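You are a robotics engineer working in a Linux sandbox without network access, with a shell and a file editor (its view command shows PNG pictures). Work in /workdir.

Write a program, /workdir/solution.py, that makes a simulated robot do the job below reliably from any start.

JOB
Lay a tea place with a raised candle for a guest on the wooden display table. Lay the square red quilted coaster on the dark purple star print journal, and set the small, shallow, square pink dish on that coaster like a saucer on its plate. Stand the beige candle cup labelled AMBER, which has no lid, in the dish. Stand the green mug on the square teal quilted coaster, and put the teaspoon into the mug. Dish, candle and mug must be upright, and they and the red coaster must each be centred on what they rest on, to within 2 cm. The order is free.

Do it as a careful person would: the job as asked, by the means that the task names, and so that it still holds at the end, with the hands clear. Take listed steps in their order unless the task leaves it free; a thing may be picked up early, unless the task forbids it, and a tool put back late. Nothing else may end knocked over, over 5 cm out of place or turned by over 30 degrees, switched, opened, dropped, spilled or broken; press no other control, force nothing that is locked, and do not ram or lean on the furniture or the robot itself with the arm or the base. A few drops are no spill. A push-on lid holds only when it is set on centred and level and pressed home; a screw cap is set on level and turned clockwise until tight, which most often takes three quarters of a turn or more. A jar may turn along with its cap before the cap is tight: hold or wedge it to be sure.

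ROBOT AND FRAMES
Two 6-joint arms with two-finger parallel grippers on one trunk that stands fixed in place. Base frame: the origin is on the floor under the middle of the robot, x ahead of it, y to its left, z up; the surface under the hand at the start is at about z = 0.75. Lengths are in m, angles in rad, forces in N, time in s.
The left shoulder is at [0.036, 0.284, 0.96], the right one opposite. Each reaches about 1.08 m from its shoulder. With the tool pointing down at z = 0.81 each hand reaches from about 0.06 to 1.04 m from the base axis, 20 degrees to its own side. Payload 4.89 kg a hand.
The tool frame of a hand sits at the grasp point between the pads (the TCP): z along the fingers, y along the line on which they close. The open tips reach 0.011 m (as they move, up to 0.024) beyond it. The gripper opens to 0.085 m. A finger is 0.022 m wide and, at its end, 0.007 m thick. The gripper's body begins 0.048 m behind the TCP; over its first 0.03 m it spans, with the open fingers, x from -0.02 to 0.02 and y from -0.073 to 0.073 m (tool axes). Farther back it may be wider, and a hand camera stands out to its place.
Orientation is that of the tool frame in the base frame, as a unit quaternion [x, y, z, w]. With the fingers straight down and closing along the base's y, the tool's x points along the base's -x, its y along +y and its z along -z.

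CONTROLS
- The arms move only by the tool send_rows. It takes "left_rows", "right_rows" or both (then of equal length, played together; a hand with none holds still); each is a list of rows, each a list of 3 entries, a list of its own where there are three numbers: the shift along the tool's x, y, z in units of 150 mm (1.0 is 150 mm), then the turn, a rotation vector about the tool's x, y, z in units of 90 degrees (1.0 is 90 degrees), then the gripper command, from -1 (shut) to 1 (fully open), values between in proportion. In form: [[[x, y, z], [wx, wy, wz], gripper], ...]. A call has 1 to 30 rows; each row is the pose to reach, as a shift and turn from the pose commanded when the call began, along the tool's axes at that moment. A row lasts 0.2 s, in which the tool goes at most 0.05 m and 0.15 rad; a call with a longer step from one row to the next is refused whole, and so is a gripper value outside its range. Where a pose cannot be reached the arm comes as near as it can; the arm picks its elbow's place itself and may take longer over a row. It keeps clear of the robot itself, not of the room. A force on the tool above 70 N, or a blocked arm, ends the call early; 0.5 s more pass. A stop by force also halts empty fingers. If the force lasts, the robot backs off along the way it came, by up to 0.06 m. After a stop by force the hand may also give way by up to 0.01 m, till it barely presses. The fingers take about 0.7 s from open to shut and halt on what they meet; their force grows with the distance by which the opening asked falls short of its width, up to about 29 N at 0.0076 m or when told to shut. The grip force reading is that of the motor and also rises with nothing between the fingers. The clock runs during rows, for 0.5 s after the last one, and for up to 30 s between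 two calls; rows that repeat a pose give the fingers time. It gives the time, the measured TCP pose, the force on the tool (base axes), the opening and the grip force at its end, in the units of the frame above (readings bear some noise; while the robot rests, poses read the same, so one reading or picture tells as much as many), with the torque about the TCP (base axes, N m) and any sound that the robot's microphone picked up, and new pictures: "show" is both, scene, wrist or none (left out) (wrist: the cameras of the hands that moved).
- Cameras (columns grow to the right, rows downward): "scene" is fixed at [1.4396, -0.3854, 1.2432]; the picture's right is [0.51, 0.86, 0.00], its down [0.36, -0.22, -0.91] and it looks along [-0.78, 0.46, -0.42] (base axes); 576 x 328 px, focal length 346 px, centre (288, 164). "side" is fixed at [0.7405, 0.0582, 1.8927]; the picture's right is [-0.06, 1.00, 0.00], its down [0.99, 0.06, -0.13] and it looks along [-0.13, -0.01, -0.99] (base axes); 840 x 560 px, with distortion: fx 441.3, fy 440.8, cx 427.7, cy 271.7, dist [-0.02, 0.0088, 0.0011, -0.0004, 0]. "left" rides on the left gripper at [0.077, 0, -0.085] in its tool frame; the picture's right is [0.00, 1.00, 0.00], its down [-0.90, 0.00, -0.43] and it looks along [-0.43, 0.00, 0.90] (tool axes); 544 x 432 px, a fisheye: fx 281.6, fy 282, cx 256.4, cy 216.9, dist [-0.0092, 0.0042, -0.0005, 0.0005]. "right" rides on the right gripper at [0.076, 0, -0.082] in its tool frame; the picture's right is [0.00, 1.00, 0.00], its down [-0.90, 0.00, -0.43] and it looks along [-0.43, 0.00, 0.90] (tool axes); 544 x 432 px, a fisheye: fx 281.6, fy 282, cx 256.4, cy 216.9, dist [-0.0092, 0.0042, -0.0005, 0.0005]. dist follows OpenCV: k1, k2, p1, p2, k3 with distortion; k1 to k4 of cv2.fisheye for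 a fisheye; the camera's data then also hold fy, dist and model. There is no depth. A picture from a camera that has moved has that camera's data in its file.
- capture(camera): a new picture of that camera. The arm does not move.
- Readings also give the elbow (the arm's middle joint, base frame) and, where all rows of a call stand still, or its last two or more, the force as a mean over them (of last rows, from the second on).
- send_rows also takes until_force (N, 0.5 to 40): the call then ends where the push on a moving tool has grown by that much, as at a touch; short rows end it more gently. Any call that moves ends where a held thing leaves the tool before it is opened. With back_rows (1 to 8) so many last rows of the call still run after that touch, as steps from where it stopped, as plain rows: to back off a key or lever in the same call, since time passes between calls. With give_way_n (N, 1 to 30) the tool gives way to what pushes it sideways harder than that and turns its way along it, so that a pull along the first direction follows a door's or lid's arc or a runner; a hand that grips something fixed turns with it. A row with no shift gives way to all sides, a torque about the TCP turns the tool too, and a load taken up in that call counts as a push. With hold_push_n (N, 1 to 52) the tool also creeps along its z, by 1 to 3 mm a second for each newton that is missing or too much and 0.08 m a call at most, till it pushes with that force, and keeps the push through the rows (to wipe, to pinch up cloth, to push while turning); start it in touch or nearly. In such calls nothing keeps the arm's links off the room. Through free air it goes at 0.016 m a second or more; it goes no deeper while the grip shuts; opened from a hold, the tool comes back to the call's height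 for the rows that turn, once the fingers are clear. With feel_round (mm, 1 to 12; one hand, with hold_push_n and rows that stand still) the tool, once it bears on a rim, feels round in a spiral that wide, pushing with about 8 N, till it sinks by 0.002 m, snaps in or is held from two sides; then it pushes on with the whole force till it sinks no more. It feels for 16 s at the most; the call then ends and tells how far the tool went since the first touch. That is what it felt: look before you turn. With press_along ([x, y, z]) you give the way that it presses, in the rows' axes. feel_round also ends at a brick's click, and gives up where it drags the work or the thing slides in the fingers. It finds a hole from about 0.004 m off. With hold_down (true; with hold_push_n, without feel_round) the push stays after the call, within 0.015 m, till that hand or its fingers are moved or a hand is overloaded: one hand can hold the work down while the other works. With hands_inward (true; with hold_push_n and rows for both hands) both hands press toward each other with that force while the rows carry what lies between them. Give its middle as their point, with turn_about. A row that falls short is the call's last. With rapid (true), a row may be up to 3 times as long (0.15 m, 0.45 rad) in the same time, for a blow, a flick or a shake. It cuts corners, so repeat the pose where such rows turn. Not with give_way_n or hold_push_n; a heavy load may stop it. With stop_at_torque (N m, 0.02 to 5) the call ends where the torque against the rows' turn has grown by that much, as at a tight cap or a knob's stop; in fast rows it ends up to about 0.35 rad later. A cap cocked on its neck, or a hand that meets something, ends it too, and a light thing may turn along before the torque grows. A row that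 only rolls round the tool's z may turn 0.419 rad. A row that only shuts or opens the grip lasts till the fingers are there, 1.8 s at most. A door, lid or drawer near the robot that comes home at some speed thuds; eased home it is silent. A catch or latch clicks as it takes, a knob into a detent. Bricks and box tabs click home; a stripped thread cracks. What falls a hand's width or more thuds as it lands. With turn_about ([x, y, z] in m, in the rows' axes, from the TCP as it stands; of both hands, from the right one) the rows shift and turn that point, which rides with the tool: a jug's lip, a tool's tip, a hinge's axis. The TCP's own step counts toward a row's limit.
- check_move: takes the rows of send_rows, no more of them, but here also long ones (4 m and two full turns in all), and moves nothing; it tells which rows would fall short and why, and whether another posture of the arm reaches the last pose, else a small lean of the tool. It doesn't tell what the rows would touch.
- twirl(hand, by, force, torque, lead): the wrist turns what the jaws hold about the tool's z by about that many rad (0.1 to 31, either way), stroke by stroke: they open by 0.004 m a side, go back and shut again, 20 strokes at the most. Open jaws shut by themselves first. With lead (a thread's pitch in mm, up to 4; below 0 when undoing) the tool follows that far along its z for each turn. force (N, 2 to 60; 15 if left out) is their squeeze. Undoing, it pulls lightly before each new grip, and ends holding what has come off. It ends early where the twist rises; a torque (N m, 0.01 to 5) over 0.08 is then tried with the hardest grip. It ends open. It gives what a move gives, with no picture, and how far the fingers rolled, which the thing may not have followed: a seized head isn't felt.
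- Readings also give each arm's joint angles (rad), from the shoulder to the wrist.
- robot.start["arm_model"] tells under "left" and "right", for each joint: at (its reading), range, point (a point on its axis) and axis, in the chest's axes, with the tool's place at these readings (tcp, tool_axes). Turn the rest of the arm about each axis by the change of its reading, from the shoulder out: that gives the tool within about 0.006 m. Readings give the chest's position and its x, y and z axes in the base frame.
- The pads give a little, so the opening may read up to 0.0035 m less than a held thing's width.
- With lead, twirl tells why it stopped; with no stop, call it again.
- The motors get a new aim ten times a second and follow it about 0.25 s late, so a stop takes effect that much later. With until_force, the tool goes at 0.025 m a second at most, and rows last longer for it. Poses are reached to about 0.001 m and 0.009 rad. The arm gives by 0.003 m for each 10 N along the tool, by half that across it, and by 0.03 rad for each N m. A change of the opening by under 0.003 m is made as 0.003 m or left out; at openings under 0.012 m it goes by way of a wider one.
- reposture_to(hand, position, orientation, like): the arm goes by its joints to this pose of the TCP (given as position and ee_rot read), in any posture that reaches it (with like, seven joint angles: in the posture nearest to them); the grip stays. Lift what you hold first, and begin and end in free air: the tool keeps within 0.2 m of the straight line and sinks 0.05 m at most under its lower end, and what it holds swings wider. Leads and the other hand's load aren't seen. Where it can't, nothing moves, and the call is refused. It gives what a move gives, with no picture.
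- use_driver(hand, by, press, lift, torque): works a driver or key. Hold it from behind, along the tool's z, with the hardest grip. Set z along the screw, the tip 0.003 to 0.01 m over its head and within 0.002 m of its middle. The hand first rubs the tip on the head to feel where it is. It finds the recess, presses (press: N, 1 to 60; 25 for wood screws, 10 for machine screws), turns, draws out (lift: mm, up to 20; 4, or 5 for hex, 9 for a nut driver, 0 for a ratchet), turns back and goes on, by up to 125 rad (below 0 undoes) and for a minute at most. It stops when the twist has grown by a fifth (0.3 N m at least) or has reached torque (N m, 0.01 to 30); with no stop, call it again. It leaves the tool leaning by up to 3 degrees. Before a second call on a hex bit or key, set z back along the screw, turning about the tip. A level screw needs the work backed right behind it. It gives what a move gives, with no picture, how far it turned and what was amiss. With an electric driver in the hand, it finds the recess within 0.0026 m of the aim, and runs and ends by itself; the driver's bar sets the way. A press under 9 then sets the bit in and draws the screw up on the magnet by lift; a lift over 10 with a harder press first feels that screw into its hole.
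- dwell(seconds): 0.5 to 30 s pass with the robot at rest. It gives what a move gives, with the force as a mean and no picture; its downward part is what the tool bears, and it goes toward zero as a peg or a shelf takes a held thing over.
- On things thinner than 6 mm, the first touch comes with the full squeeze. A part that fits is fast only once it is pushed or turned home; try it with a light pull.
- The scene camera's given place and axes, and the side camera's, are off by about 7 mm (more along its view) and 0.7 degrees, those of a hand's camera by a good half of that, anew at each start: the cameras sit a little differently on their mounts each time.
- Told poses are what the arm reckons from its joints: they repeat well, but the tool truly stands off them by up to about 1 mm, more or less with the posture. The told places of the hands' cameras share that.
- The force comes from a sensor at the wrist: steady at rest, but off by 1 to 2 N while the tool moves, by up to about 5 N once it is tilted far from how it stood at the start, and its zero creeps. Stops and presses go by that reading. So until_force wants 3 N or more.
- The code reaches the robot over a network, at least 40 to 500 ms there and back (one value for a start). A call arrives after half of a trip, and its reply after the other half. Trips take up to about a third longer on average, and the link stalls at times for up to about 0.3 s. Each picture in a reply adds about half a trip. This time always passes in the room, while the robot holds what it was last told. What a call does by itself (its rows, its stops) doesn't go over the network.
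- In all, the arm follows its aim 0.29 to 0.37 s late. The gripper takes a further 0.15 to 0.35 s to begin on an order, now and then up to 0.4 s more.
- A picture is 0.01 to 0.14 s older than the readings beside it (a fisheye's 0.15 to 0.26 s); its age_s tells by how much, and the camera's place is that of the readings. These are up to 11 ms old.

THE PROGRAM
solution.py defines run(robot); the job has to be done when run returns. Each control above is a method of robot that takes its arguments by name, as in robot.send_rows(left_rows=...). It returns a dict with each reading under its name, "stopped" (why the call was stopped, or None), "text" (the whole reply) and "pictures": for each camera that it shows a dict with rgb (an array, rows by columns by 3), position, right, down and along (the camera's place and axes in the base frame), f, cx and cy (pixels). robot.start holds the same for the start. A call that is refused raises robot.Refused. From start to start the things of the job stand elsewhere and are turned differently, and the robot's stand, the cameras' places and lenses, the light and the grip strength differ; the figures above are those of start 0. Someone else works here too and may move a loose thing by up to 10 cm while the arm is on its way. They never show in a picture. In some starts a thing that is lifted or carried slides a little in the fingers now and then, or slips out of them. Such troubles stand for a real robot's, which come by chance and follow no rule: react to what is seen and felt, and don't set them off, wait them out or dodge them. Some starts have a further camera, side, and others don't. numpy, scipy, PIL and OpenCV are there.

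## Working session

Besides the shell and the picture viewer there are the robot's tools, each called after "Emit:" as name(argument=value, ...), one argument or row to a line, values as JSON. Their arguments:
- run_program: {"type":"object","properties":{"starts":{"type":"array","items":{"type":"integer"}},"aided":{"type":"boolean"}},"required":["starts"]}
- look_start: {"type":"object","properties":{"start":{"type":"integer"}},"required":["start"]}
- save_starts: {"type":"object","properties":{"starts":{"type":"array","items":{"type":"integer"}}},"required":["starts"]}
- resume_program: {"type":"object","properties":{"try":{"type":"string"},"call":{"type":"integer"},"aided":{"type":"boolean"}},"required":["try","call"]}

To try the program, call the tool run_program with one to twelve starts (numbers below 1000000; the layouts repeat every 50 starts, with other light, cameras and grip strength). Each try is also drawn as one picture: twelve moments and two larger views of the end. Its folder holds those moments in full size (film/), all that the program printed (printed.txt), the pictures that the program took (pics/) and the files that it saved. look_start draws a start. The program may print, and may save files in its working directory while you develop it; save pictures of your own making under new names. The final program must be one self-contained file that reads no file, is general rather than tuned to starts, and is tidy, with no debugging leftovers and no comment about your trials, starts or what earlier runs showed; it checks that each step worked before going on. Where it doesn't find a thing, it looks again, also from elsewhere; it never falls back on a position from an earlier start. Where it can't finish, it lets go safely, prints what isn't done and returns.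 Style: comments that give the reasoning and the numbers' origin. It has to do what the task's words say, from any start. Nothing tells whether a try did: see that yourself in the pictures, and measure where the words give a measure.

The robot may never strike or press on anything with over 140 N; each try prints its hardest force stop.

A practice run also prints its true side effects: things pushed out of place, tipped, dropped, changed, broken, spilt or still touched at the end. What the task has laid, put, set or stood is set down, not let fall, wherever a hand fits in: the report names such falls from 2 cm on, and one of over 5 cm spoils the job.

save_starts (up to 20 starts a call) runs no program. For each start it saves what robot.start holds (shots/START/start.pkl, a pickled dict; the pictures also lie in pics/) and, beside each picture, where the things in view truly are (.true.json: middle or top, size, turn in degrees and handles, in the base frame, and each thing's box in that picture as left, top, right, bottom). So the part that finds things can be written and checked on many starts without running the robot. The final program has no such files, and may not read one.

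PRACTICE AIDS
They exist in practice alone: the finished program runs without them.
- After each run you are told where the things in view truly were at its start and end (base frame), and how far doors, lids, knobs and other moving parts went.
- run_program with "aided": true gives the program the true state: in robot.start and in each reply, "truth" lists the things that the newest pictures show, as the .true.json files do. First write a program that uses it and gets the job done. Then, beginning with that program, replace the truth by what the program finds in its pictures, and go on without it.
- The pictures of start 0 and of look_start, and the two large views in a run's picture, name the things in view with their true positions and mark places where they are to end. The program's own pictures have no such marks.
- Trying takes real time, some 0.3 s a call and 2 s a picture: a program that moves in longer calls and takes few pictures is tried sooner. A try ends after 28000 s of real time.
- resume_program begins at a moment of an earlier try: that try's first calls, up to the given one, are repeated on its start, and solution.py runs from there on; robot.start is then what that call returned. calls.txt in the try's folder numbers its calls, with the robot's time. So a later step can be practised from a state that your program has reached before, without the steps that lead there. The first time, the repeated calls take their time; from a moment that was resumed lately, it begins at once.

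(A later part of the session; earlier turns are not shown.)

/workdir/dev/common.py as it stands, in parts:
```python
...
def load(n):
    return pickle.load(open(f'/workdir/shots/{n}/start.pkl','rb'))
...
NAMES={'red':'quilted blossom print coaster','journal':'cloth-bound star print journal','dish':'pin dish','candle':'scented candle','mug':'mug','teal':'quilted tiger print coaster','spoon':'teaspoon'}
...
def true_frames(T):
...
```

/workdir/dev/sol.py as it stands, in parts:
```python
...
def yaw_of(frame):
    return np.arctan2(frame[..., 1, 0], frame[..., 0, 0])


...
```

```bash
cd /workdir/dev; python3 brief.py 30 37,19,27; python3 brief.py 30 38 70 260; python3 brief.py 30 37 100 190
```

```text
== 030_start19
100 SURVEY unsure ['candle', 'dish'] | 146 PLAN red on None right g-7 t0 w70 | 180 TROUBLE red coaster: there is no room to handle it | 180 PLAN mug on teal left g29 t0 w78 | 204 lower None | 236 PLAN spoon on mug left g32 t28 w6 | 292 lower None | 296 follow spoon[-15.6 -39.0 -61.0] yaw159 tilt63 m1.00 b1.0 | 308 MAKE ROOM | 308 TROUBLE red coaster: there is no room to handle it | 308 MAKE ROOM | 308 TROUBLE red coaster: there is no room to handle it | 308 MAKE ROOM | 308 TROUBLE red coaster: there is no room to handle it | 409 SURVEY unsure ['candle', 'spoon'] | 458 PLAN red on journal left+right g-7 t0 w162 | 536 PLAN dish on red right g37 t0 w4 | 567 lower None | 620 PLAN candle on dish right g32 t30 w68 | 638 follow candle[0.2 -1.3] m0.42 b0.2 NOT OK | 638 TROUBLE candle: something has been moved | 654 PLAN candle on dish right g31 t30 w68 | 678 lower None | 742 END left [] failures {'red': 4, 'mug': 0, 'dish': 0, 'candle': 1, 'spoon': 0}
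== 030_start27
98 SURVEY unsure ['candle', 'dish'] | 140 PLAN red on journal left+right g24 t0 w162 | 246 PLAN mug on teal right g29 t0 w78 | 271 lower None | 310 PLAN dish on red right g32 t30 w4 | 335 lower None | 374 PLAN candle on None left g11 t58f w66 | 401 lower None | 421 PLAN candle on dish left g25 t40 w68 | 446 lower None | 498 PLAN spoon on mug left g32 t28f w6 | 562 follow spoon[3.9 3.9 -67.6] tilt63 m0.00 binf | 582 END left [] failures {'red': 0, 'mug': 0, 'dish': 0, 'candle': 0, 'spoon': 0}
== 030_start37
79 SURVEY unsure [] | 79 PLAN red on journal left+right g18 t0 w162 | 141 ASIDE | 151 TROUBLE red coaster: a move was refused: the rows must be a list of 1 to 30 entries | 166 PLAN mug on teal right g29 t0 w78 | 188 lower None | 212 PLAN spoon on mug left g32 t28f w6 | 260 lower None | 263 follow spoon[-0.0 4.1 -67.3] tilt63 m0.00 binf | 275 PLAN red on journal left+right g18 t0 w162 | 309 ASIDE | 319 TROUBLE red coaster: a move was refused: the rows must be a list of 1 to 30 entries | 334 PLAN red on journal left+right g17 t0 w162 | 372 ASIDE | 381 TROUBLE red coaster: a move was refused: the rows must be a list of 1 to 30 entries | 396 PLAN red on journal left+right g22 t0 w162 | 431 ASIDE | 441 TROUBLE red coaster: a move was refused: the rows must be a list of 1 to 30 entries | 529 SURVEY unsure ['red', 'spoon'] | 581 PLAN red on journal left+right g24 t0 w162 | 646 PLAN dish on red right g22 t0 w80 | 674 lower None | 700 PLAN candle on dish left g34 t15 w68 | 722 lower None | 766 END left [] failures {'red': 4, 'mug': 0, 'dish': 0, 'candle': 0, 'spoon': 0}
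== 030_start38
86 SURVEY mug[0.1 0.3] candle[-1.1 -0.1] dish[-0.1 -0.3] journal[-0.3 -0.1] teal[-0.6 -0.7] red[-1.2 0.0] unsure ['spoon'] | 125 INSPECT spoon[-2.8 0.9] yaw-1 views 2 | 125 PLAN red on None left g11 t0 w70 | 138 follow red[-0.6 0.6] m0.88 b0.3 | 144 lower [-0.7] | 153 STOP stopped in row 3 (left hand): the held thing left the tool; the commanded pose is now the measured one | 153 TROUBLE red coaster: stopped in row 3 (left hand): the held thing left the tool | 153 PLAN mug on teal right g29 t0 w78 | 166 MOVED teal [3.1 -10.5] m0.82 now teal[-0.7 -0.2] | 166 STALE journal[43.7 2.9] yaw8 m0.00 b11.9 | 166 STALE red[57.8 -28.0] yaw5 m0.00 binf | 166 follow mug[0.7 0.1] m0.71 b0.2 NOT OK | 166 TROUBLE mug: something has been moved | 175 MOVED journal [43.7 2.1] m0.72 now journal[0.0 0.7] | 175 MOVED red [57.9 -27.6] m0.89 now red[-0.1 -0.4] | 175 INSPECT teal[0.0 -0.7] views 2 | 192 INSPECT journal[0.4 -0.1] views 2 | 204 INSPECT red[-0.3 -0.2] views 2 | 204 PLAN red on journal left+right g15 t0 w162 | 226 follow red[-0.0 -0.3] yaw1 m0.88 b0.4 | 233 lower [0.0] | 242 held red [-0.4 0.3 -0.1] tilt 0 0 w[160.8] | 246 held red [-0.2 -0.2] tilt 0 0 w[160.9] | 250 held red [-0.2 0.1 0.5] tilt 0 0 w[160.9] | 255 held red [-0.8 -0.5 -0.1] tilt 0 0 w[160.6] | 255 support journal[-0.3 0.3] m0.72 b0.4
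== 030_start37
129 follow red[-0.9 0.1] m0.91 b0.4 | 135 lower [-1.0] | 141 ASIDE | 151 follow red[-0.4 0.3] yaw1 m0.91 b0.4 | 151 TROUBLE red coaster: a move was refused: the rows must be a list of 1 to 30 entries | 166 INSPECT red[-0.1 -0.2] views 2 | 166 PLAN mug on teal right g29 t0 w78 | 180 follow mug[-0.3 1.0] m0.76 b0.2 | 188 lower None
```

```bash
cd /workdir/dev; awk '$2>124 && $2<170' ../runs/030_start38/calls.txt | tr '\n' ';'; ls ../runs/030_start38/film ../runs/030_start38/pics | head -70 | tr '\n' ' '; python3 - <<'EOF'
import pickle,glob,numpy as np
from common import *
from sol import *
np.set_printoptions(precision=3,suppress=True)
rec=pickle.load(open('/workdir/runs/030_start38/rec_000.pkl','rb'))
ims=[]
for r in rec:
    if 120<r['time']<176:
        h,p,T,o,_=r['args']; t=true_frames(r['truth'])
        print(r['time'],r['tag'],h,T[:3,3],'%.0f'%np.degrees(yaw_of(T)),*[(n,t[n][:2,3],'%.0f'%np.degrees(yaw_of(t[n])),NAMES[n] in r['seen']) for n in ('red','journal','teal')])
        ims.append(cv2.imdecode(p['rgb'],1)[...,::-1])
ims+=[0*ims[0]]*(-len(ims)%3)
cv2.imwrite('/workdir/view/a.png',cv2.resize(np.vstack([np.hstack(ims[k:k+3]) for k in range(0,len(ims),3)]),None,fx=0.8,fy=0.8))
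EOF
```

```text
51 125.2 s send_rows;52 125.4 s capture;53 129.9 s send_rows;54 131.2 s send_rows;55 135.4 s send_rows;56 135.6 s capture;57 137.6 s send_rows;58 137.8 s capture;59 140.3 s send_rows;60 144.2 s send_rows;61 146.1 s send_rows;62 150.8 s send_rows;63 151.8 s send_rows;64 153.1 s send_rows;65 160.3 s send_rows;66 161.4 s send_rows;67 165.9 s send_rows;68 166.1 s capture;69 169.8 s send_rows;../runs/030_start38/film: 00_0s.png 01_26s.png 02_48s.png 03_74s.png 04_120s.png 05_160s.png 06_192s.png 07_242s.png 08_292s.png 09_368s.png 10_435s.png 11_518s.png  ../runs/030_start38/pics: 000_left.json 000_left.png 000_right.json 000_right.png 000_scene.json 000_scene.png 000_side.json 000_side.png 002_left.json 002_left.png 003_right.json 003_right.png 006_left.json 006_left.png 007_right.json 007_right.png 009_left.json 009_left.png 010_right.json 010_right.png 013_left.json 013_left.png 014_right.json 014_right.png 018_left.json 018_left.png 021_left.json 021_left.png 025_left.json 025_left.png 027_left.json 027_left.png 030_left.json 030_left.png 032_left.json 032_left.png 035_left.json 035_left.png 037_left.json 037_left.png 042_right.json 042_right.png 044_right.json 044_right.png 048_right.json 048_right.png 051_right.json 051_right.png 053_right.json 053_right.png 056_right.json 056_right.png 058_right.json 058_right.png 061_right.json 120.2 inspect spoon right [ 0.452 -0.394  0.959] -120 ('red', array([0.416, 0.211]), '107', True) ('journal', array([0.656, 0.156]), '9', True) ('teal', array([0.47 , 0.008]), '-5', True)
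125.2 inspect spoon right [ 0.403 -0.384  0.958] 140 ('red', array([0.416, 0.211]), '107', True) ('journal', array([0.656, 0.156]), '9', True) ('teal', array([0.47 , 0.008]), '-5', True)
135.4 look None left [0.41  0.2   0.888] -109 ('red', array([0.416, 0.211]), '107', True) ('journal', array([0.656, 0.156]), '9', True) ('teal', array([0.47 , 0.008]), '-5', True)
137.6 look red left [0.417 0.211 0.842] -103 ('red', array([0.416, 0.211]), '107', True) ('journal', array([0.656, 0.156]), '9', True) ('teal', array([0.47 , 0.008]), '-5', True)
165.9 look mug right [ 0.511 -0.202  0.895] -84 ('red', array([0.555, 0.153]), '112', True) ('journal', array([0.7  , 0.159]), '17', True) ('teal', array([ 0.473, -0.002]), '-9', True)
169.8 inspect teal right [ 0.494 -0.027  0.955] -120 ('red', array([0.555, 0.153]), '112', True) ('journal', array([0.7  , 0.159]), '17', True) ('teal', array([ 0.473, -0.002]), '-9', True)
174.9 inspect teal right [ 0.445 -0.018  0.955] 140 ('red', array([0.555, 0.153]), '112', True) ('journal', array([0.7  , 0.159]), '17', True) ('teal', array([ 0.473, -0.002]), '-9', True)
```

View /workdir/view/a.png

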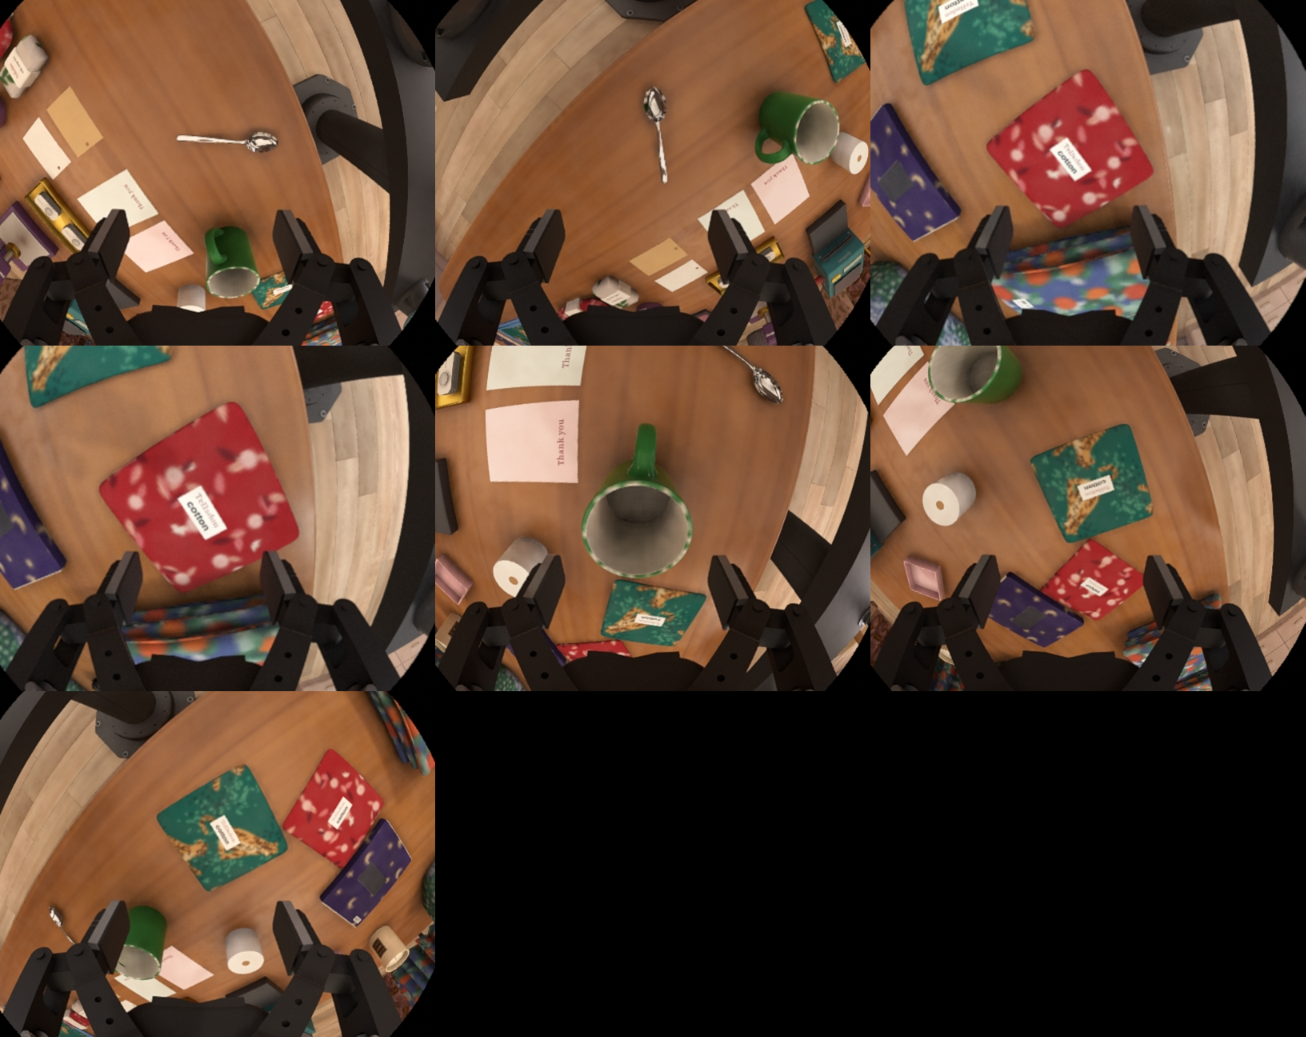

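```bash
cd /workdir; ls; wc -l src/*.py; ls dev; ls runs | tail -20; cat /tmp/mem.txt | tail -3
```

```text
dev
pics
runs
shots
solution.py
src
start0
view
     9 src/a0_doc.py
   224 src/a_geom.py
   228 src/b_view.py
   153 src/c_things.py
   207 src/cc_find.py
   147 src/d_world.py
   180 src/e_rig.py
   255 src/f_plan.py
   542 src/g_job.py
  1945 total
__pycache__
aided.py
brief.py
build.py
cache_010_start0.pkl
cache_010_start12.pkl
cache_010_start21.pkl
cache_010_start27.pkl
cache_010_start3.pkl
canon.npy
closeups.py
cloud2_016_start1.pkl
cloud2_016_start12.pkl
cloud2_016_start19.pkl
cloud2_016_start27.pkl
cloud2_016_start3.pkl
cloud2_016_start33.pkl
cloud_014_start12.pkl
common.py
diag.py
e1.py
e2.py
ed.py
exp_clamp.py
exp_far.py
exp_links.py
exp_spoon.py
f1.txt
f2.txt
feas.py
g_job_old.txt
mapview.py
mk_held.py
mont.py
offl.py
offs.pkl
probe26.py
probe_body.py
recs.py
resume_red.py
slices.py
sol.py
sol_prev.py
src_021
src_old
stub_aided.py
t_bag.py
t_bias.py
t_bind.py
t_bind2.py
t_body.py
t_body2.py
t_body3.py
t_cand.py
t_cloud.py
t_dish.py
t_draw.py
t_far.py
t_far2.py
t_find.py
t_ghost.py
t_held.py
t_hit.py
t_hit2.py
t_insp.py
t_lean.py
t_map.py
t_mask.py
t_mem.py
t_noway.py
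t_noway2.py
t_replay.py
t_route.py
t_route2.py
t_seat.py
t_slide.py
t_slide2.py
t_slide3.py
t_spoon.py
t_surv.py
t_track.py
t_w2.py
t_watch.py
t_watch2.py
t_watch3.py
t_x.py
w1.pkl
w1.txt
w2.pkl
w2.txt
xlib.py
027_start21
027_start24
027_start25
027_start26
027_start28
027_start29
027_start30
027_start31
027_start32
028_start26
029_start26
030_start19
030_start26
030_start27
030_start34
030_start35
030_start36
030_start37
030_start38
030_start39
10:28:33 375
10:28:36 375
10:28:39 375
```

```bash
cd /workdir; cat src/a0_doc.py src/e_rig.py
```

```text
"""Lay a tea place: red coaster on the journal, dish on that, candle in the dish; mug on the teal
coaster, teaspoon in the mug.

The two hand cameras survey the table: they calibrate themselves, find the job's things by colour
and outline, and map everything else by stereo so that the arms keep clear of it. Then the job
does whatever the latest pictures show to be left, one move at a time. Each move is checked by the
jaws' width, by touch and by sight; where a check fails, the load is set down, the things are
looked for again and the move is planned anew. Lengths are in m, angles in rad, forces in N.
"""


# ---------------------------------------------------------------- moving the arms

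PARK = {hand: pose((0.36, side * 0.45, 1.12), tool_axes(0.0)) for hand, side in zip(HANDS, (1, -1))}
CAMERA_AT = (0.077, 0.0, -0.085)  # in the tool's frame
STEREO_STEP = 0.06

# Stretches of a way: their poses, the share of the wanted gap that they lack, and their length in rows.
Legs = namedtuple("Legs", "poses lack rows")


class Trouble(Exception):
    """A step did not go as planned; the job looks again and tries anew."""


def steps_along(path, shift, swing):
    """How many rows of this shift and swing it takes to get to each pose of a path."""
    moved = np.linalg.norm(np.diff(path[..., :3, 3], axis=-2), axis=-1)
    turned = np.linalg.norm(turn_vector(path[..., 1:, :3, :3] @ np.swapaxes(path[..., :-1, :3, :3], -1, -2)), axis=-1)
    steps = np.cumsum(np.maximum(moved / shift, turned / swing), -1)
    return np.concatenate([np.zeros_like(steps[..., :1]), steps], -1)


def rows_along(paths, speed, settle):
    """The poses, one a row, that lead the hands along their paths in step and then stand still."""
    shift, swing = 0.2 * speed, min(0.125, 0.03 + 0.5 * speed)  # a row lasts 0.2 s
    steps = np.cumsum(np.max([np.diff(steps_along(p, shift, swing), prepend=0) for p in paths.values()], 0))
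    # Rows grow and shrink at the ends of a quick move, so that nothing is jerked.
    ramp = [0.35, 0.7] if speed > 0.04 and steps[-1] > 2.5 else []
    sizes = np.array(ramp + [1.0] * max(1, math.ceil(steps[-1] - 2 * sum(ramp))) + ramp[::-1])
    places = np.interp(np.cumsum(sizes) / sizes.sum() * steps[-1], steps, np.arange(len(steps)))
    places = np.append(places[:-1], [len(steps) - 1.0] * (1 + settle))
    legs = np.minimum(places.astype(int), len(steps) - 2)
    return {hand: np.array([between(path[leg], path[leg + 1], [place - leg])[0] for leg, place in zip(legs, places)])
            for hand, path in paths.items()}


def margins(path, ends, end_gaps, full):
    """The gap wanted along a path: the full margin, and less next to an end that is tighter."""
    away = np.linalg.norm(path[..., None, :3, 3] - ends[:, :3, 3], axis=-1)
    return np.minimum((np.maximum(end_gaps - 0.3 * np.abs(end_gaps), -0.03) + 0.15 * away).min(-1), full)


class Rig:
    """The robot, commanded by poses in the base frame."""

    def __init__(self, robot):
        self.robot, self.reading = robot, robot.start
        self.world = World({hand: Arm(hand, robot.start) for hand in HANDS})
        self.mounts = {hand: np.eye(4) for hand in HANDS}
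        self.asked = {hand: OPEN for hand in HANDS}
        self.random = np.random.default_rng(0)

    def tool(self, hand):
        return pose(self.reading[hand + "_position"], Rotation.from_quat(self.reading[hand + "_ee_rot"]).as_matrix())

    def opening(self, hand):
        return float(np.clip(self.reading[hand + "_width"], 0, OPEN))

    def balls(self, hand):
        return self.world.robot_balls(hand, self.tool(hand), self.opening(hand))[0]

    def view(self, hand):
        links = self.balls(hand)[len(hand_balls(OPEN)):][:Arm.LONG_LINK_BALLS]
        return View(hand, self.robot.capture(camera=hand)["pictures"][hand], self.tool(hand), self.opening(hand),
                    np.concatenate([links, self.balls(OTHER[hand])]), self.mounts)

    def clearance(self, hand, tools, opening=None, **exceptions):
        opening = self.opening(hand) if opening is None else opening
        return self.world.clearance(hand, tools, opening, self.balls(OTHER[hand]), **exceptions)

    def send(self, rows, origins=None, **options):
        """Send each hand's poses as one call, counted from the origins if given. Returns why it stopped."""
        call = {}
        for hand, poses in rows.items():
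            local = inverse(origins[hand] if origins else self.tool(hand)) @ poses
            grip = float(np.clip(2 * self.asked[hand] / OPEN - 1, -1, 1))
            call[hand + "_rows"] = [[shift, swing, grip] for shift, swing in zip(
                (local[:, :3, 3] / 0.15).tolist(), (turn_vector(local[:, :3, :3]) / (np.pi / 2)).tolist())]
        try:
            self.reading = self.robot.send_rows(**call, **options)
        except self.robot.Refused as refusal:
            raise Trouble(f"a move was refused: {refusal}") from refusal
        return self.reading["stopped"]

    def play(self, paths, speed=0.2, settle=2, **options):
        """Lead the hands through their lists of poses, in step. Returns why it stopped, or None."""
        rows = rows_along({hand: np.concatenate([self.tool(hand)[None], np.reshape(path, (-1, 4, 4))])
                           for hand, path in paths.items()}, speed, settle)
        count = len(next(iter(rows.values())))
        for some in np.array_split(np.arange(count), math.ceil(count / 30)):
            stopped = self.send({hand: poses[some] for hand, poses in rows.items()}, **options)
            if stopped:
                return stopped
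        return None

    def move(self, paths, **options):
        """Like play, for moves that nothing should stop."""
        stopped = self.play(paths, **options)
        if stopped:
            raise Trouble(stopped.split(";")[0])
        for hand, path in paths.items():
            if np.linalg.norm(self.tool(hand)[:3, 3] - np.reshape(path, (-1, 4, 4))[-1, :3, 3]) > 0.012:
                raise Trouble(f"the {hand} hand fell short of its goal")

    def grip(self, openings):
        """Open or shut the jaws where they stand; a row that only grips waits for the fingers."""
        self.asked.update(openings)
        self.send({hand: self.tool(hand)[None] for hand in openings})

    def free_way(self, hand, start, goal):
        """A clear way for the empty hand, straight in joint space between up to two stops; or None."""
        arm, ends = self.world.arms[hand], np.array([start, goal])
        (first, last), end_gaps = arm.solve(ends)[0], self.clearance(hand, ends)

        def legs(a, b, count=20):
            poses = arm.skeleton(a[..., None, :] + np.linspace(0, 1, count)[:, None] * (b - a)[..., None, :])[1]
            wanted = margins(poses, ends, end_gaps, 0.03)
            lack = ((wanted - self.clearance(hand, poses)) / np.maximum(wanted, 0.008)).max(-1)
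            return Legs(poses[..., 1:, :, :], np.maximum(lack, 0), steps_along(poses, 0.04, 0.125)[..., -1])

        best, lack, _ = legs(first, last, 49)
        for count, few, spread in ((30, 4, 1.0), (200, 12, 1.6)):
            if lack == 0:
                break
            # The stops lie back from the straight way, beside it and above it.
            on_way = arm.skeleton(first + self.random.uniform(0, 1, (count, 1)) * (last - first))[1]
            stops = arm.solve(shifted(on_way, spread * self.random.uniform((-0.2, -0.12, -0.02), (0.04, 0.12, 0.18), (count, 3))))[0]
            out, back = legs(first, stops), legs(stops, last)
            i, j = [np.argsort(a.lack + 0.02 * b.lack + 3e-5 * (a.rows + b.rows))[:few] for a, b in ((out, back), (back, out))]
            across = legs(stops[i, None], stops[j])
            lacks = np.maximum(across.lack, np.maximum(out.lack[i, None], back.lack[j]))
            m, n = divmod(np.argmin(lacks + 0.001 * (out.rows[i, None] + across.rows + back.rows[j])), few)
            if lacks[m, n] < lack:
                best, lack = np.concatenate([out.poses[i[m]], across.poses[m, n], back.poses[j[n]]]), lacks[m, n]
        # Half of the 3 cm margin still covers the map's errors, if there is no better way.
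        return np.concatenate([best[:-1], goal[None]]) if lack < 0.5 else None

    def way_out(self, hand, tool):
        """The straight way that best leads from a tight spot into the open."""
        directions = unit(self.random.normal((-0.6, 0.0, 0.8), 0.6, (80, 1, 3)))
        lines = shifted(tool, directions * np.linspace(0.015, 0.15, 10)[:, None])
        gaps = np.minimum(self.clearance(hand, lines), 0.04)
        return lines[np.argmax(3 * gaps.min(-1) + gaps.mean(-1))]

    def route(self, hand, goal):
        """The poses that lead the empty hand to a goal."""
        path = self.free_way(hand, self.tool(hand), goal)
        if path is not None:
            return path
        leave, arrive = self.way_out(hand, self.tool(hand)), self.way_out(hand, goal)
        path = self.free_way(hand, leave[-1], arrive[-1])
        tightest = min(self.clearance(hand, np.array([self.tool(hand), goal])).min(), 0) - 0.004
        if path is None or self.clearance(hand, arrive).min() < tightest:
            raise Trouble(f"the {hand} hand has no clear way")
        if self.clearance(hand, leave).min() < tightest:  # it got in there, so it feels its way out
            self.move({hand: leave}, speed=0.025, until_force=8)
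            leave = leave[:0]
        return np.concatenate([leave, path, arrive[::-1], goal[None]])

    def park(self, hands=HANDS):
        for hand in sorted(hands, key=lambda h: -self.tool(h)[2, 3]):  # the higher one has the freer way
            if np.abs(self.tool(hand) - PARK[hand]).max() > 0.02:
                self.move({hand: self.route(hand, PARK[hand])})

    def viewpoint(self, hand, target, azimuth, distance=0.32):
        """A free pose from which a hand sees the target, from about that side; or None."""
        off, tilt, scale = grid(np.radians([0, -20, 20, -45, 45, -80, 80, -120, 120, 180]),
                                np.radians([0, 15, 30, 45]), (0.85, 1.0, 1.2, 1.45))
        axes = tool_axes(azimuth + off, tilt)
        # The picture is free of fingers 17 degrees from the tool's z, toward their side.
        sight = axes @ (-math.sin(0.3), 0, math.cos(0.3)) * distance * scale[:, None]
        tools = pose(target - sight - axes @ CAMERA_AT, axes)
        gap = np.minimum(*[self.clearance(hand, tools @ pose((0, side * STEREO_STEP / 2, 0))) for side in (-1, 1)])
        line = target - unit(sight)[:, None] * np.arange(0.1, 0.26, 0.03)[:, None]
        free = self.world.room(line).min(-1)
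        score = np.minimum(gap, 0.05) + np.minimum(free, 0.02) - 0.012 * np.abs(off) - 0.006 * tilt - 0.03 * np.abs(scale - 1)
        score[gap < 0.015] = -1
        return tools[np.argmax(score)] if score.max() > -1 else None
```

```bash
cd /workdir; cat src/f_plan.py
```

```text
# ---------------------------------------------------------------- choosing grips and ways

AMPLE, TOO_TIGHT = 0.025, -0.003  # gaps; the balls and the map's 5 mm cells are a little fatter than life
HOVER = 0.07  # empty hands come and go on a straight line from this far above, and look from there

# holds: for each hand a stack of tool poses in the thing's frame; opening: the jaws' on the way in
# and out; width: what lies between them; cost: for each pose, how much clearance it is worth less.
Grips = namedtuple("Grips", "holds opening width cost")
# The frames in which a thing may end, their costs, and the thing that they are on, if any.
Goals = namedtuple("Goals", "frames cost support")


@dataclass
class Plan:
    """One of the grips and one of the goals, and the least gap of the arms where they take hold."""

    name: str
    holds: dict
    opening: float
    width: float
    goal: np.ndarray
    support: str
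    gap: float

    def tools(self, frames, lift=0.0):
        return {hand: withdrawn(frames @ hold, lift) for hand, hold in self.holds.items()}


def finger_drop(width, tilt):
    """How far below the TCP the lowest corner of a leaning finger is; a pad is 22 mm wide."""
    return fingertip(width) * np.cos(tilt) + 0.011 * np.sin(tilt)


def grips_for(name, by_tips=False):
    """The ways to hold a thing. Leaning hands and shallow grips reach farther, at a cost.

    The very tips of the fingers hold a round thing up to 9 mm short of its middle: well enough to
    fetch it, but not to set it into the dish.
    """
    quarter = np.arange(4) * np.pi / 2
    if name == "red":
        # The coaster is stiff and wider than the jaws, so it is clamped between both hands: each
        # sets the sides of its two fingers against an edge, with its camera on the outside.
        holds = {hand: pose(-0.081 * heading(quarter + half) + (fingertip(0.03) + 0.001) * UP, tool_axes(quarter + half))
                 for hand, half in zip(HANDS, (0, np.pi))}
        return [Grips(holds, 0.03, 0.162, np.zeros(4))]  # its 0.14 m and half a finger on each side
    # Each way: the TCP ahead of the thing's middle, beside it and over its foot; opening; width; cost.
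    if name == "spoon":
        # The handle's end lies flat on the table, where the tips would ride over it; 27 mm from the
        # middle it is 6 mm up, and there go the pads' rear corners. The hand leans toward the bowl, so
        # as to clear the mug's rim in the end; one that has no room to lean holds farther back instead.
        # The handle is 8 mm wide, or 2.5 mm if it rolls over.
        azimuth, tilt, flip = grid([0], np.radians([0, 10, 20, 28, 36]), (0, 1))
        ahead = 0.011 * np.cos(tilt) - fingertip(0.008) * np.sin(tilt) - np.interp(tilt, (0, 0.35), (0.046, 0.027))
        ways = [(ahead, 0, finger_drop(0.008, tilt) + 0.001, 0.026, 0.006, 0.03 * np.abs(tilt - 0.5))]
    elif name == "dish":  # across it, with 2.5 mm of play a side, or by one wall
        azimuth, tilt, flip, back = grid(quarter, np.radians([0, 15, 30, 38, 44, 50, 55]), (0, 1), (0.008, 0.025))
        ways = [(-back * np.sin(tilt) ** 0.5, 0, finger_drop(0.08, tilt) + 0.003, OPEN, 0.08, 0.2 * back)]
        ways += [(-back * np.sin(tilt) ** 0.5, wall, finger_drop(0.004, tilt) + SEAT["dish"] + 0.003, 0.024, 0.004,
                  0.003 + 0.2 * back) for wall in (-0.038, 0.038)]
    else:  # round things across, near the top, where they hang steady and the palm is free
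        step, tilts, backs = (3, range(46, 74, 3), (0.02, 0.026, 0.032)) if by_tips else \
            (6, (0, 15, 30, 40, 48, 55, 61, 67, 73), (0, 0.009))
        azimuth, tilt, flip, back = grid(np.radians(np.arange(0, 360, step)), np.radians(tilts), (0, 1), backs)
        ways = [(-back * np.sin(tilt), 0, SHAPES[name].height - 0.02 + 0.006 * np.sin(tilt), OPEN,
                 2 * SHAPES[name].corner - 0.002 * by_tips, 0.5 * back)]
    found = []
    for ahead, aside, height, opening, width, cost in ways:
        place = np.reshape(ahead, (-1, 1)) * heading(azimuth) + aside * heading(azimuth + np.pi / 2) + height[:, None] * UP
        holds = pose(place, tool_axes(azimuth, tilt, flip))
        some = np.unique(holds.round(5) + 0.0, axis=0, return_index=True)[1]
        found += [Grips({hand: holds[some]}, opening, width, (cost + 0.008 * tilt)[some]) for hand in HANDS]
    return found


def goals_for(name, things):
    """Where the job wants a thing."""
    support, yaw = SUPPORT[name], np.radians(np.arange(0, 360, 15.0))
    frames = things[support] @ pose(SEAT[support] * UP, yaw_turn(yaw))
    squared = name in ("red", "dish")  # these look right with their edges along those beneath
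    cost = 0.002 * squared * (np.abs(wrap(yaw, np.pi / 2)) > 0.01)
    if name == "mug":  # its middle is 19 mm from its axis if the handle counts; this suits both
        frames = frames @ pose((-0.008, 0, 0))
        if "spoon" in things:  # the handle should leave room for taking the spoon
            cost += 0.2 * np.maximum(0.13 - apart(frames @ HANDLE_AT, things["spoon"] @ pose((-0.055, 0, 0))), 0)
    if name == "spoon":  # steeper than it will lean, so that the fingers are 10 mm off the rim
        frames = spoon_in(things["mug"], yaw, 73)
    return Goals(frames, cost, support)


def with_parts(name):
    return (name, "handle") if name == "mug" else (name,)


def skin_of(name):
    handle = [apply(HANDLE_AT, HANDLE.skin()[::2])] if name == "mug" else []
    return np.concatenate([SHAPES[name].skin()] + handle)


def free_places(world, name, shun=(), toward=(0.0, 0.0)):
    """Bare spots of the table for a thing: near its place plus toward, and away from the things in shun."""
    here = levelled(world.things[name], TABLE_Z)
    x, y = grid(*[np.linspace(-0.24, 0.24, 33)] * 2)
    frames = shifted(here, np.stack([x, y, 0 * x], -1))
    free = world.room(apply(frames, skin_of(name)), with_parts(name)).min(-1) > 0.008
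    cost = 0.3 * np.hypot(x - toward[0], y - toward[1])
    cost += sum(np.maximum(0.24 - apart(frames, world.things[other]), 0) for other in shun)
    some = [k for k in np.argsort(cost) if free[k] and (world.over_top(frames[k]) or x[k] == y[k] == 0)][:60]
    return Goals(frames[some], cost[some], None)


def hold_clearance(world, frames, holds, opening, lift=0.0, **exceptions):
    """The least gap of the arms that hold a thing in these frames; an idle arm is parked."""
    tools = {hand: withdrawn(frames @ hold, lift) for hand, hold in holds.items()}
    return np.min([world.clearance(hand, tools[hand], opening, world.robot_balls(
        OTHER[hand], tools.get(OTHER[hand], PARK[OTHER[hand]]), opening)[0], **exceptions) for hand in holds], 0)


def hover_clearance(world, frames, holds, opening, **exceptions):
    """The same for the empty hands' whole way down to there."""
    return np.min([hold_clearance(world, frames, holds, opening, lift, **exceptions)
                   for lift in (0.0, HOVER / 2, HOVER)], 0)


def room_to_take(world, name, grips):
    return hover_clearance(world, world.things[name], grips.holds, grips.opening, touching=(name,))


def carry_route(world, plan, least):
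    """Frames for carrying a thing from above where it is to above its goal; or None.

    It stays low, so it has little way to fall if it slips out; but one held in the fingers has
    26 mm of air under it, so it still passes over things after sliding a little. The arms' gaps
    may fall short of their margins down to least.
    """
    start, skin, skip = world.things[plan.name], skin_of(plan.name), with_parts(plan.name)
    under = tuple(filter(None, [plan.support]))
    share = np.linspace(0, 1, 25)
    straight = between(start, plan.goal, share)
    straight = shifted(straight, (TABLE_Z - apply(straight, skin)[..., 2].min(-1))[:, None] * UP)
    # Margins of 12 mm for the thing and 15 mm for the arms, or what there is at the ends.
    ends = np.array([start, plan.goal])
    beside = world.room(apply(ends, skin) + 0.03 * UP, skip + under).min(-1)
    margin = margins(straight, straight[[0, -1]], np.maximum(beside, 0), 0.012)
    wanted = margins(straight, straight[[0, -1]], hold_clearance(
        world, ends, plan.holds, plan.opening, skip=skip, touching=under), 0.015)
    air = 0.0 if plan.name == "red" else 0.014
    lifts = np.concatenate([np.arange(0.0125, 0.07, 0.0055), np.arange(0.07, 0.2, 0.015)])
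    best, best_score = None, -np.inf
    # The same few bows and S-bends are tried each time, so a way that was planned is found again.
    bulges = np.random.default_rng(0).normal(0, 1, (14, 2, 3)) * [[0.06, 0.06, 0], [0.03, 0.03, 0]]
    for bulge in (np.zeros((2, 3)), *bulges, *-bulges):
        frames = shifted(straight, np.sin(np.pi * share[:, None] * [1, 2]) @ bulge)
        free = world.room(apply(frames, skin) + lifts[:, None, None, None] * UP, skip).min(-1) > margin
        if not free[-1].all():
            continue
        need = air + ndimage.maximum_filter1d(lifts[np.argmax(free, 0)], 3)
        paths = shifted(frames, np.maximum(need, np.array([0.0, 0.04, 0.06, 0.1, 0.15])[:, None])[..., None] * UP)
        gaps = hold_clearance(world, paths, plan.holds, plan.opening, skip=skip, touching=under)
        slack, heights = np.minimum((gaps - wanted).min(-1), 0), paths[..., 2, 3] - straight[:, 2, 3]
        score = 6 * slack - heights.mean(-1) - 0.5 * heights.max(-1) - 0.07 * np.abs(bulge).sum()
        score[slack < least] = -np.inf
        if score.max() > best_score:
            best, best_score = paths[np.argmax(score)], score.max()
    return best


def next_stage(world, name, frames):
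    """How many frames of a route to go before the next check.

    A vessel that slides down onto the table is dragged along unfelt, so its stage ends where it would
    meet another thing, or after 4 cm. The clamp is kept to short stages, in which it stays level.
    """
    path = np.concatenate([world.things[name][None], frames])
    steps = steps_along(path, 0.05, 0.35) if name == "red" else steps_along(path, 0.14, 1.5)
    if SHAPES[name].vessel:
        foot = apply(path, skin_of(name)) * (1, 1, 0) + TABLE_Z * UP
        free = np.append(world.room(foot, with_parts(name)).min(-1)[:-1] > 0.003, False)
        steps /= np.clip(steps[np.argmin(free)], 0.3, 1.0)
    return max(1, int((steps[1:] <= 1).sum()))


def rate_goals(world, name, holds, opening, goals):
    """For holds (n, 1) and goals (m): the room there, and a cost that counts the joints' turning, too."""
    under = tuple(filter(None, [goals.support]))
    room = hover_clearance(world, goals.frames, holds, opening, touching=under, skip=with_parts(name))
    beside = world.room(apply(goals.frames, skin_of(name)) + 0.025 * UP, with_parts(name) + under).min(-1)
    turning = sum(np.abs(world.arms[hand].solve(goals.frames @ hold)[0]
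                         - world.arms[hand].solve(world.things[name] @ hold)[0]).max(-1) for hand, hold in holds.items())
    return np.where(beside > 0.002, room, -1), goals.cost + 0.002 * turning + np.maximum(0.02 - beside, 0)


def plan_move(world, name, goals, random, daring, by_tips=False):
    """The grip and the goal with the most room at both ends and a clear way between; or None.

    After failures, daring lets chance add to the worth of a grip, so that others are tried too; and
    it allows tighter gaps, since the map has no hollows under things that are wider at the top.
    """
    options, least = [], TOO_TIGHT - daring / 2
    for grips in grips_for(name, by_tips) if len(goals.frames) else ():
        pick = room_to_take(world, name, grips)
        worth = random.uniform(0, 0.001 + daring, len(pick)) - grips.cost
        some = [k for k in np.argsort(-np.minimum(pick, AMPLE) - worth)[:24] if pick[k] > least]
        if not some:
            continue
        holds = {hand: hold[some, None] for hand, hold in grips.holds.items()}
        place, cost = rate_goals(world, name, holds, grips.opening, goals)
        gap, wider = np.minimum(pick[some, None], place), np.maximum(pick[some, None], place)
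        score = np.minimum(gap, AMPLE) + 0.1 * np.minimum(wider, AMPLE) + worth[some, None] - cost
        for k, goal in enumerate(np.argmax(np.where(gap > least, score, -np.inf), 1)):
            if gap[k, goal] > least:
                options.append((score[k, goal], Plan(name, {hand: hold[k, 0] for hand, hold in holds.items()}, grips.opening,
                                                     grips.width, goals.frames[goal], goals.support, pick[some[k]])))
    for _, plan in sorted(options, key=lambda option: -option[0])[:8]:
        if carry_route(world, plan, 1.5 * TOO_TIGHT) is not None:
            return plan
    return None


def redirect(world, plan, goals):
    """Give the plan of a thing in hand the goal that suits its grip best."""
    if len(goals.frames):
        room, cost = rate_goals(world, plan.name, plan.holds, plan.opening, goals)
        best = np.argmax(np.where(room > TOO_TIGHT, np.minimum(room, AMPLE) - cost, -np.inf))
        if room[best] > TOO_TIGHT:
            plan.goal, plan.support = goals.frames[best], goals.support
            return
    raise Trouble("there is no room to set it down")


def plan_slide(world):
    """A short slide that gives the hands more room beside the red coaster; or None."""
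    start, (grips,) = world.things["red"], grips_for("red")
    x, y = grid(*[np.arange(-12, 13) * 0.01] * 2)
    goals = shifted(start, np.stack([x, y, 0 * x], -1))
    edge = apply(between(start, goals, np.linspace(0, 1, 7)), SHAPES["red"].outline(40, 0.003)[0])
    on_journal = SHAPES["journal"].distance(world.things["journal"], edge[0, 0]).min() < -0.002
    rim = world.room(edge, ("red", "journal") if on_journal else ("red",))
    # It must push nothing, and not go toward the table's edge at the robot's side.
    free = (rim.min((-1, -2)) >= min(rim[0, 0].min(), 0.01) - 0.002) & ((x >= 0) | world.over_top(goals))
    goals, effort = goals[free], 0.05 * np.hypot(x, y)[free]
    room = hover_clearance(world, goals[:, None], grips.holds, grips.opening, skip=("red",)).max(-1)
    best = np.argmax(np.minimum(room, 0.018) - effort)
    if room[best] < room[np.argmin(effort)] + 0.003:  # no more than the map's own error
        return None
    # Both fingertips press on its top, well apart, so that it goes straight with them.
    holds = pose((fingertip(0.07) + SHAPES["red"].height) * UP, tool_axes(np.radians(np.arange(0, 360, 30.0))))
    way = between(start, goals[best], np.linspace(0, 1, 5))[:, None]
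    gaps = {hand: hover_clearance(world, way, {hand: holds}, 0.07, skip=("red", "journal")).min(0) for hand in HANDS}
    hand = max(HANDS, key=lambda h: gaps[h].max())
    if gaps[hand].max() < 0:
        return None
    return Plan("red", {hand: holds[np.argmax(gaps[hand])]}, 0.07, 0.07, goals[best], None, room[best])
```

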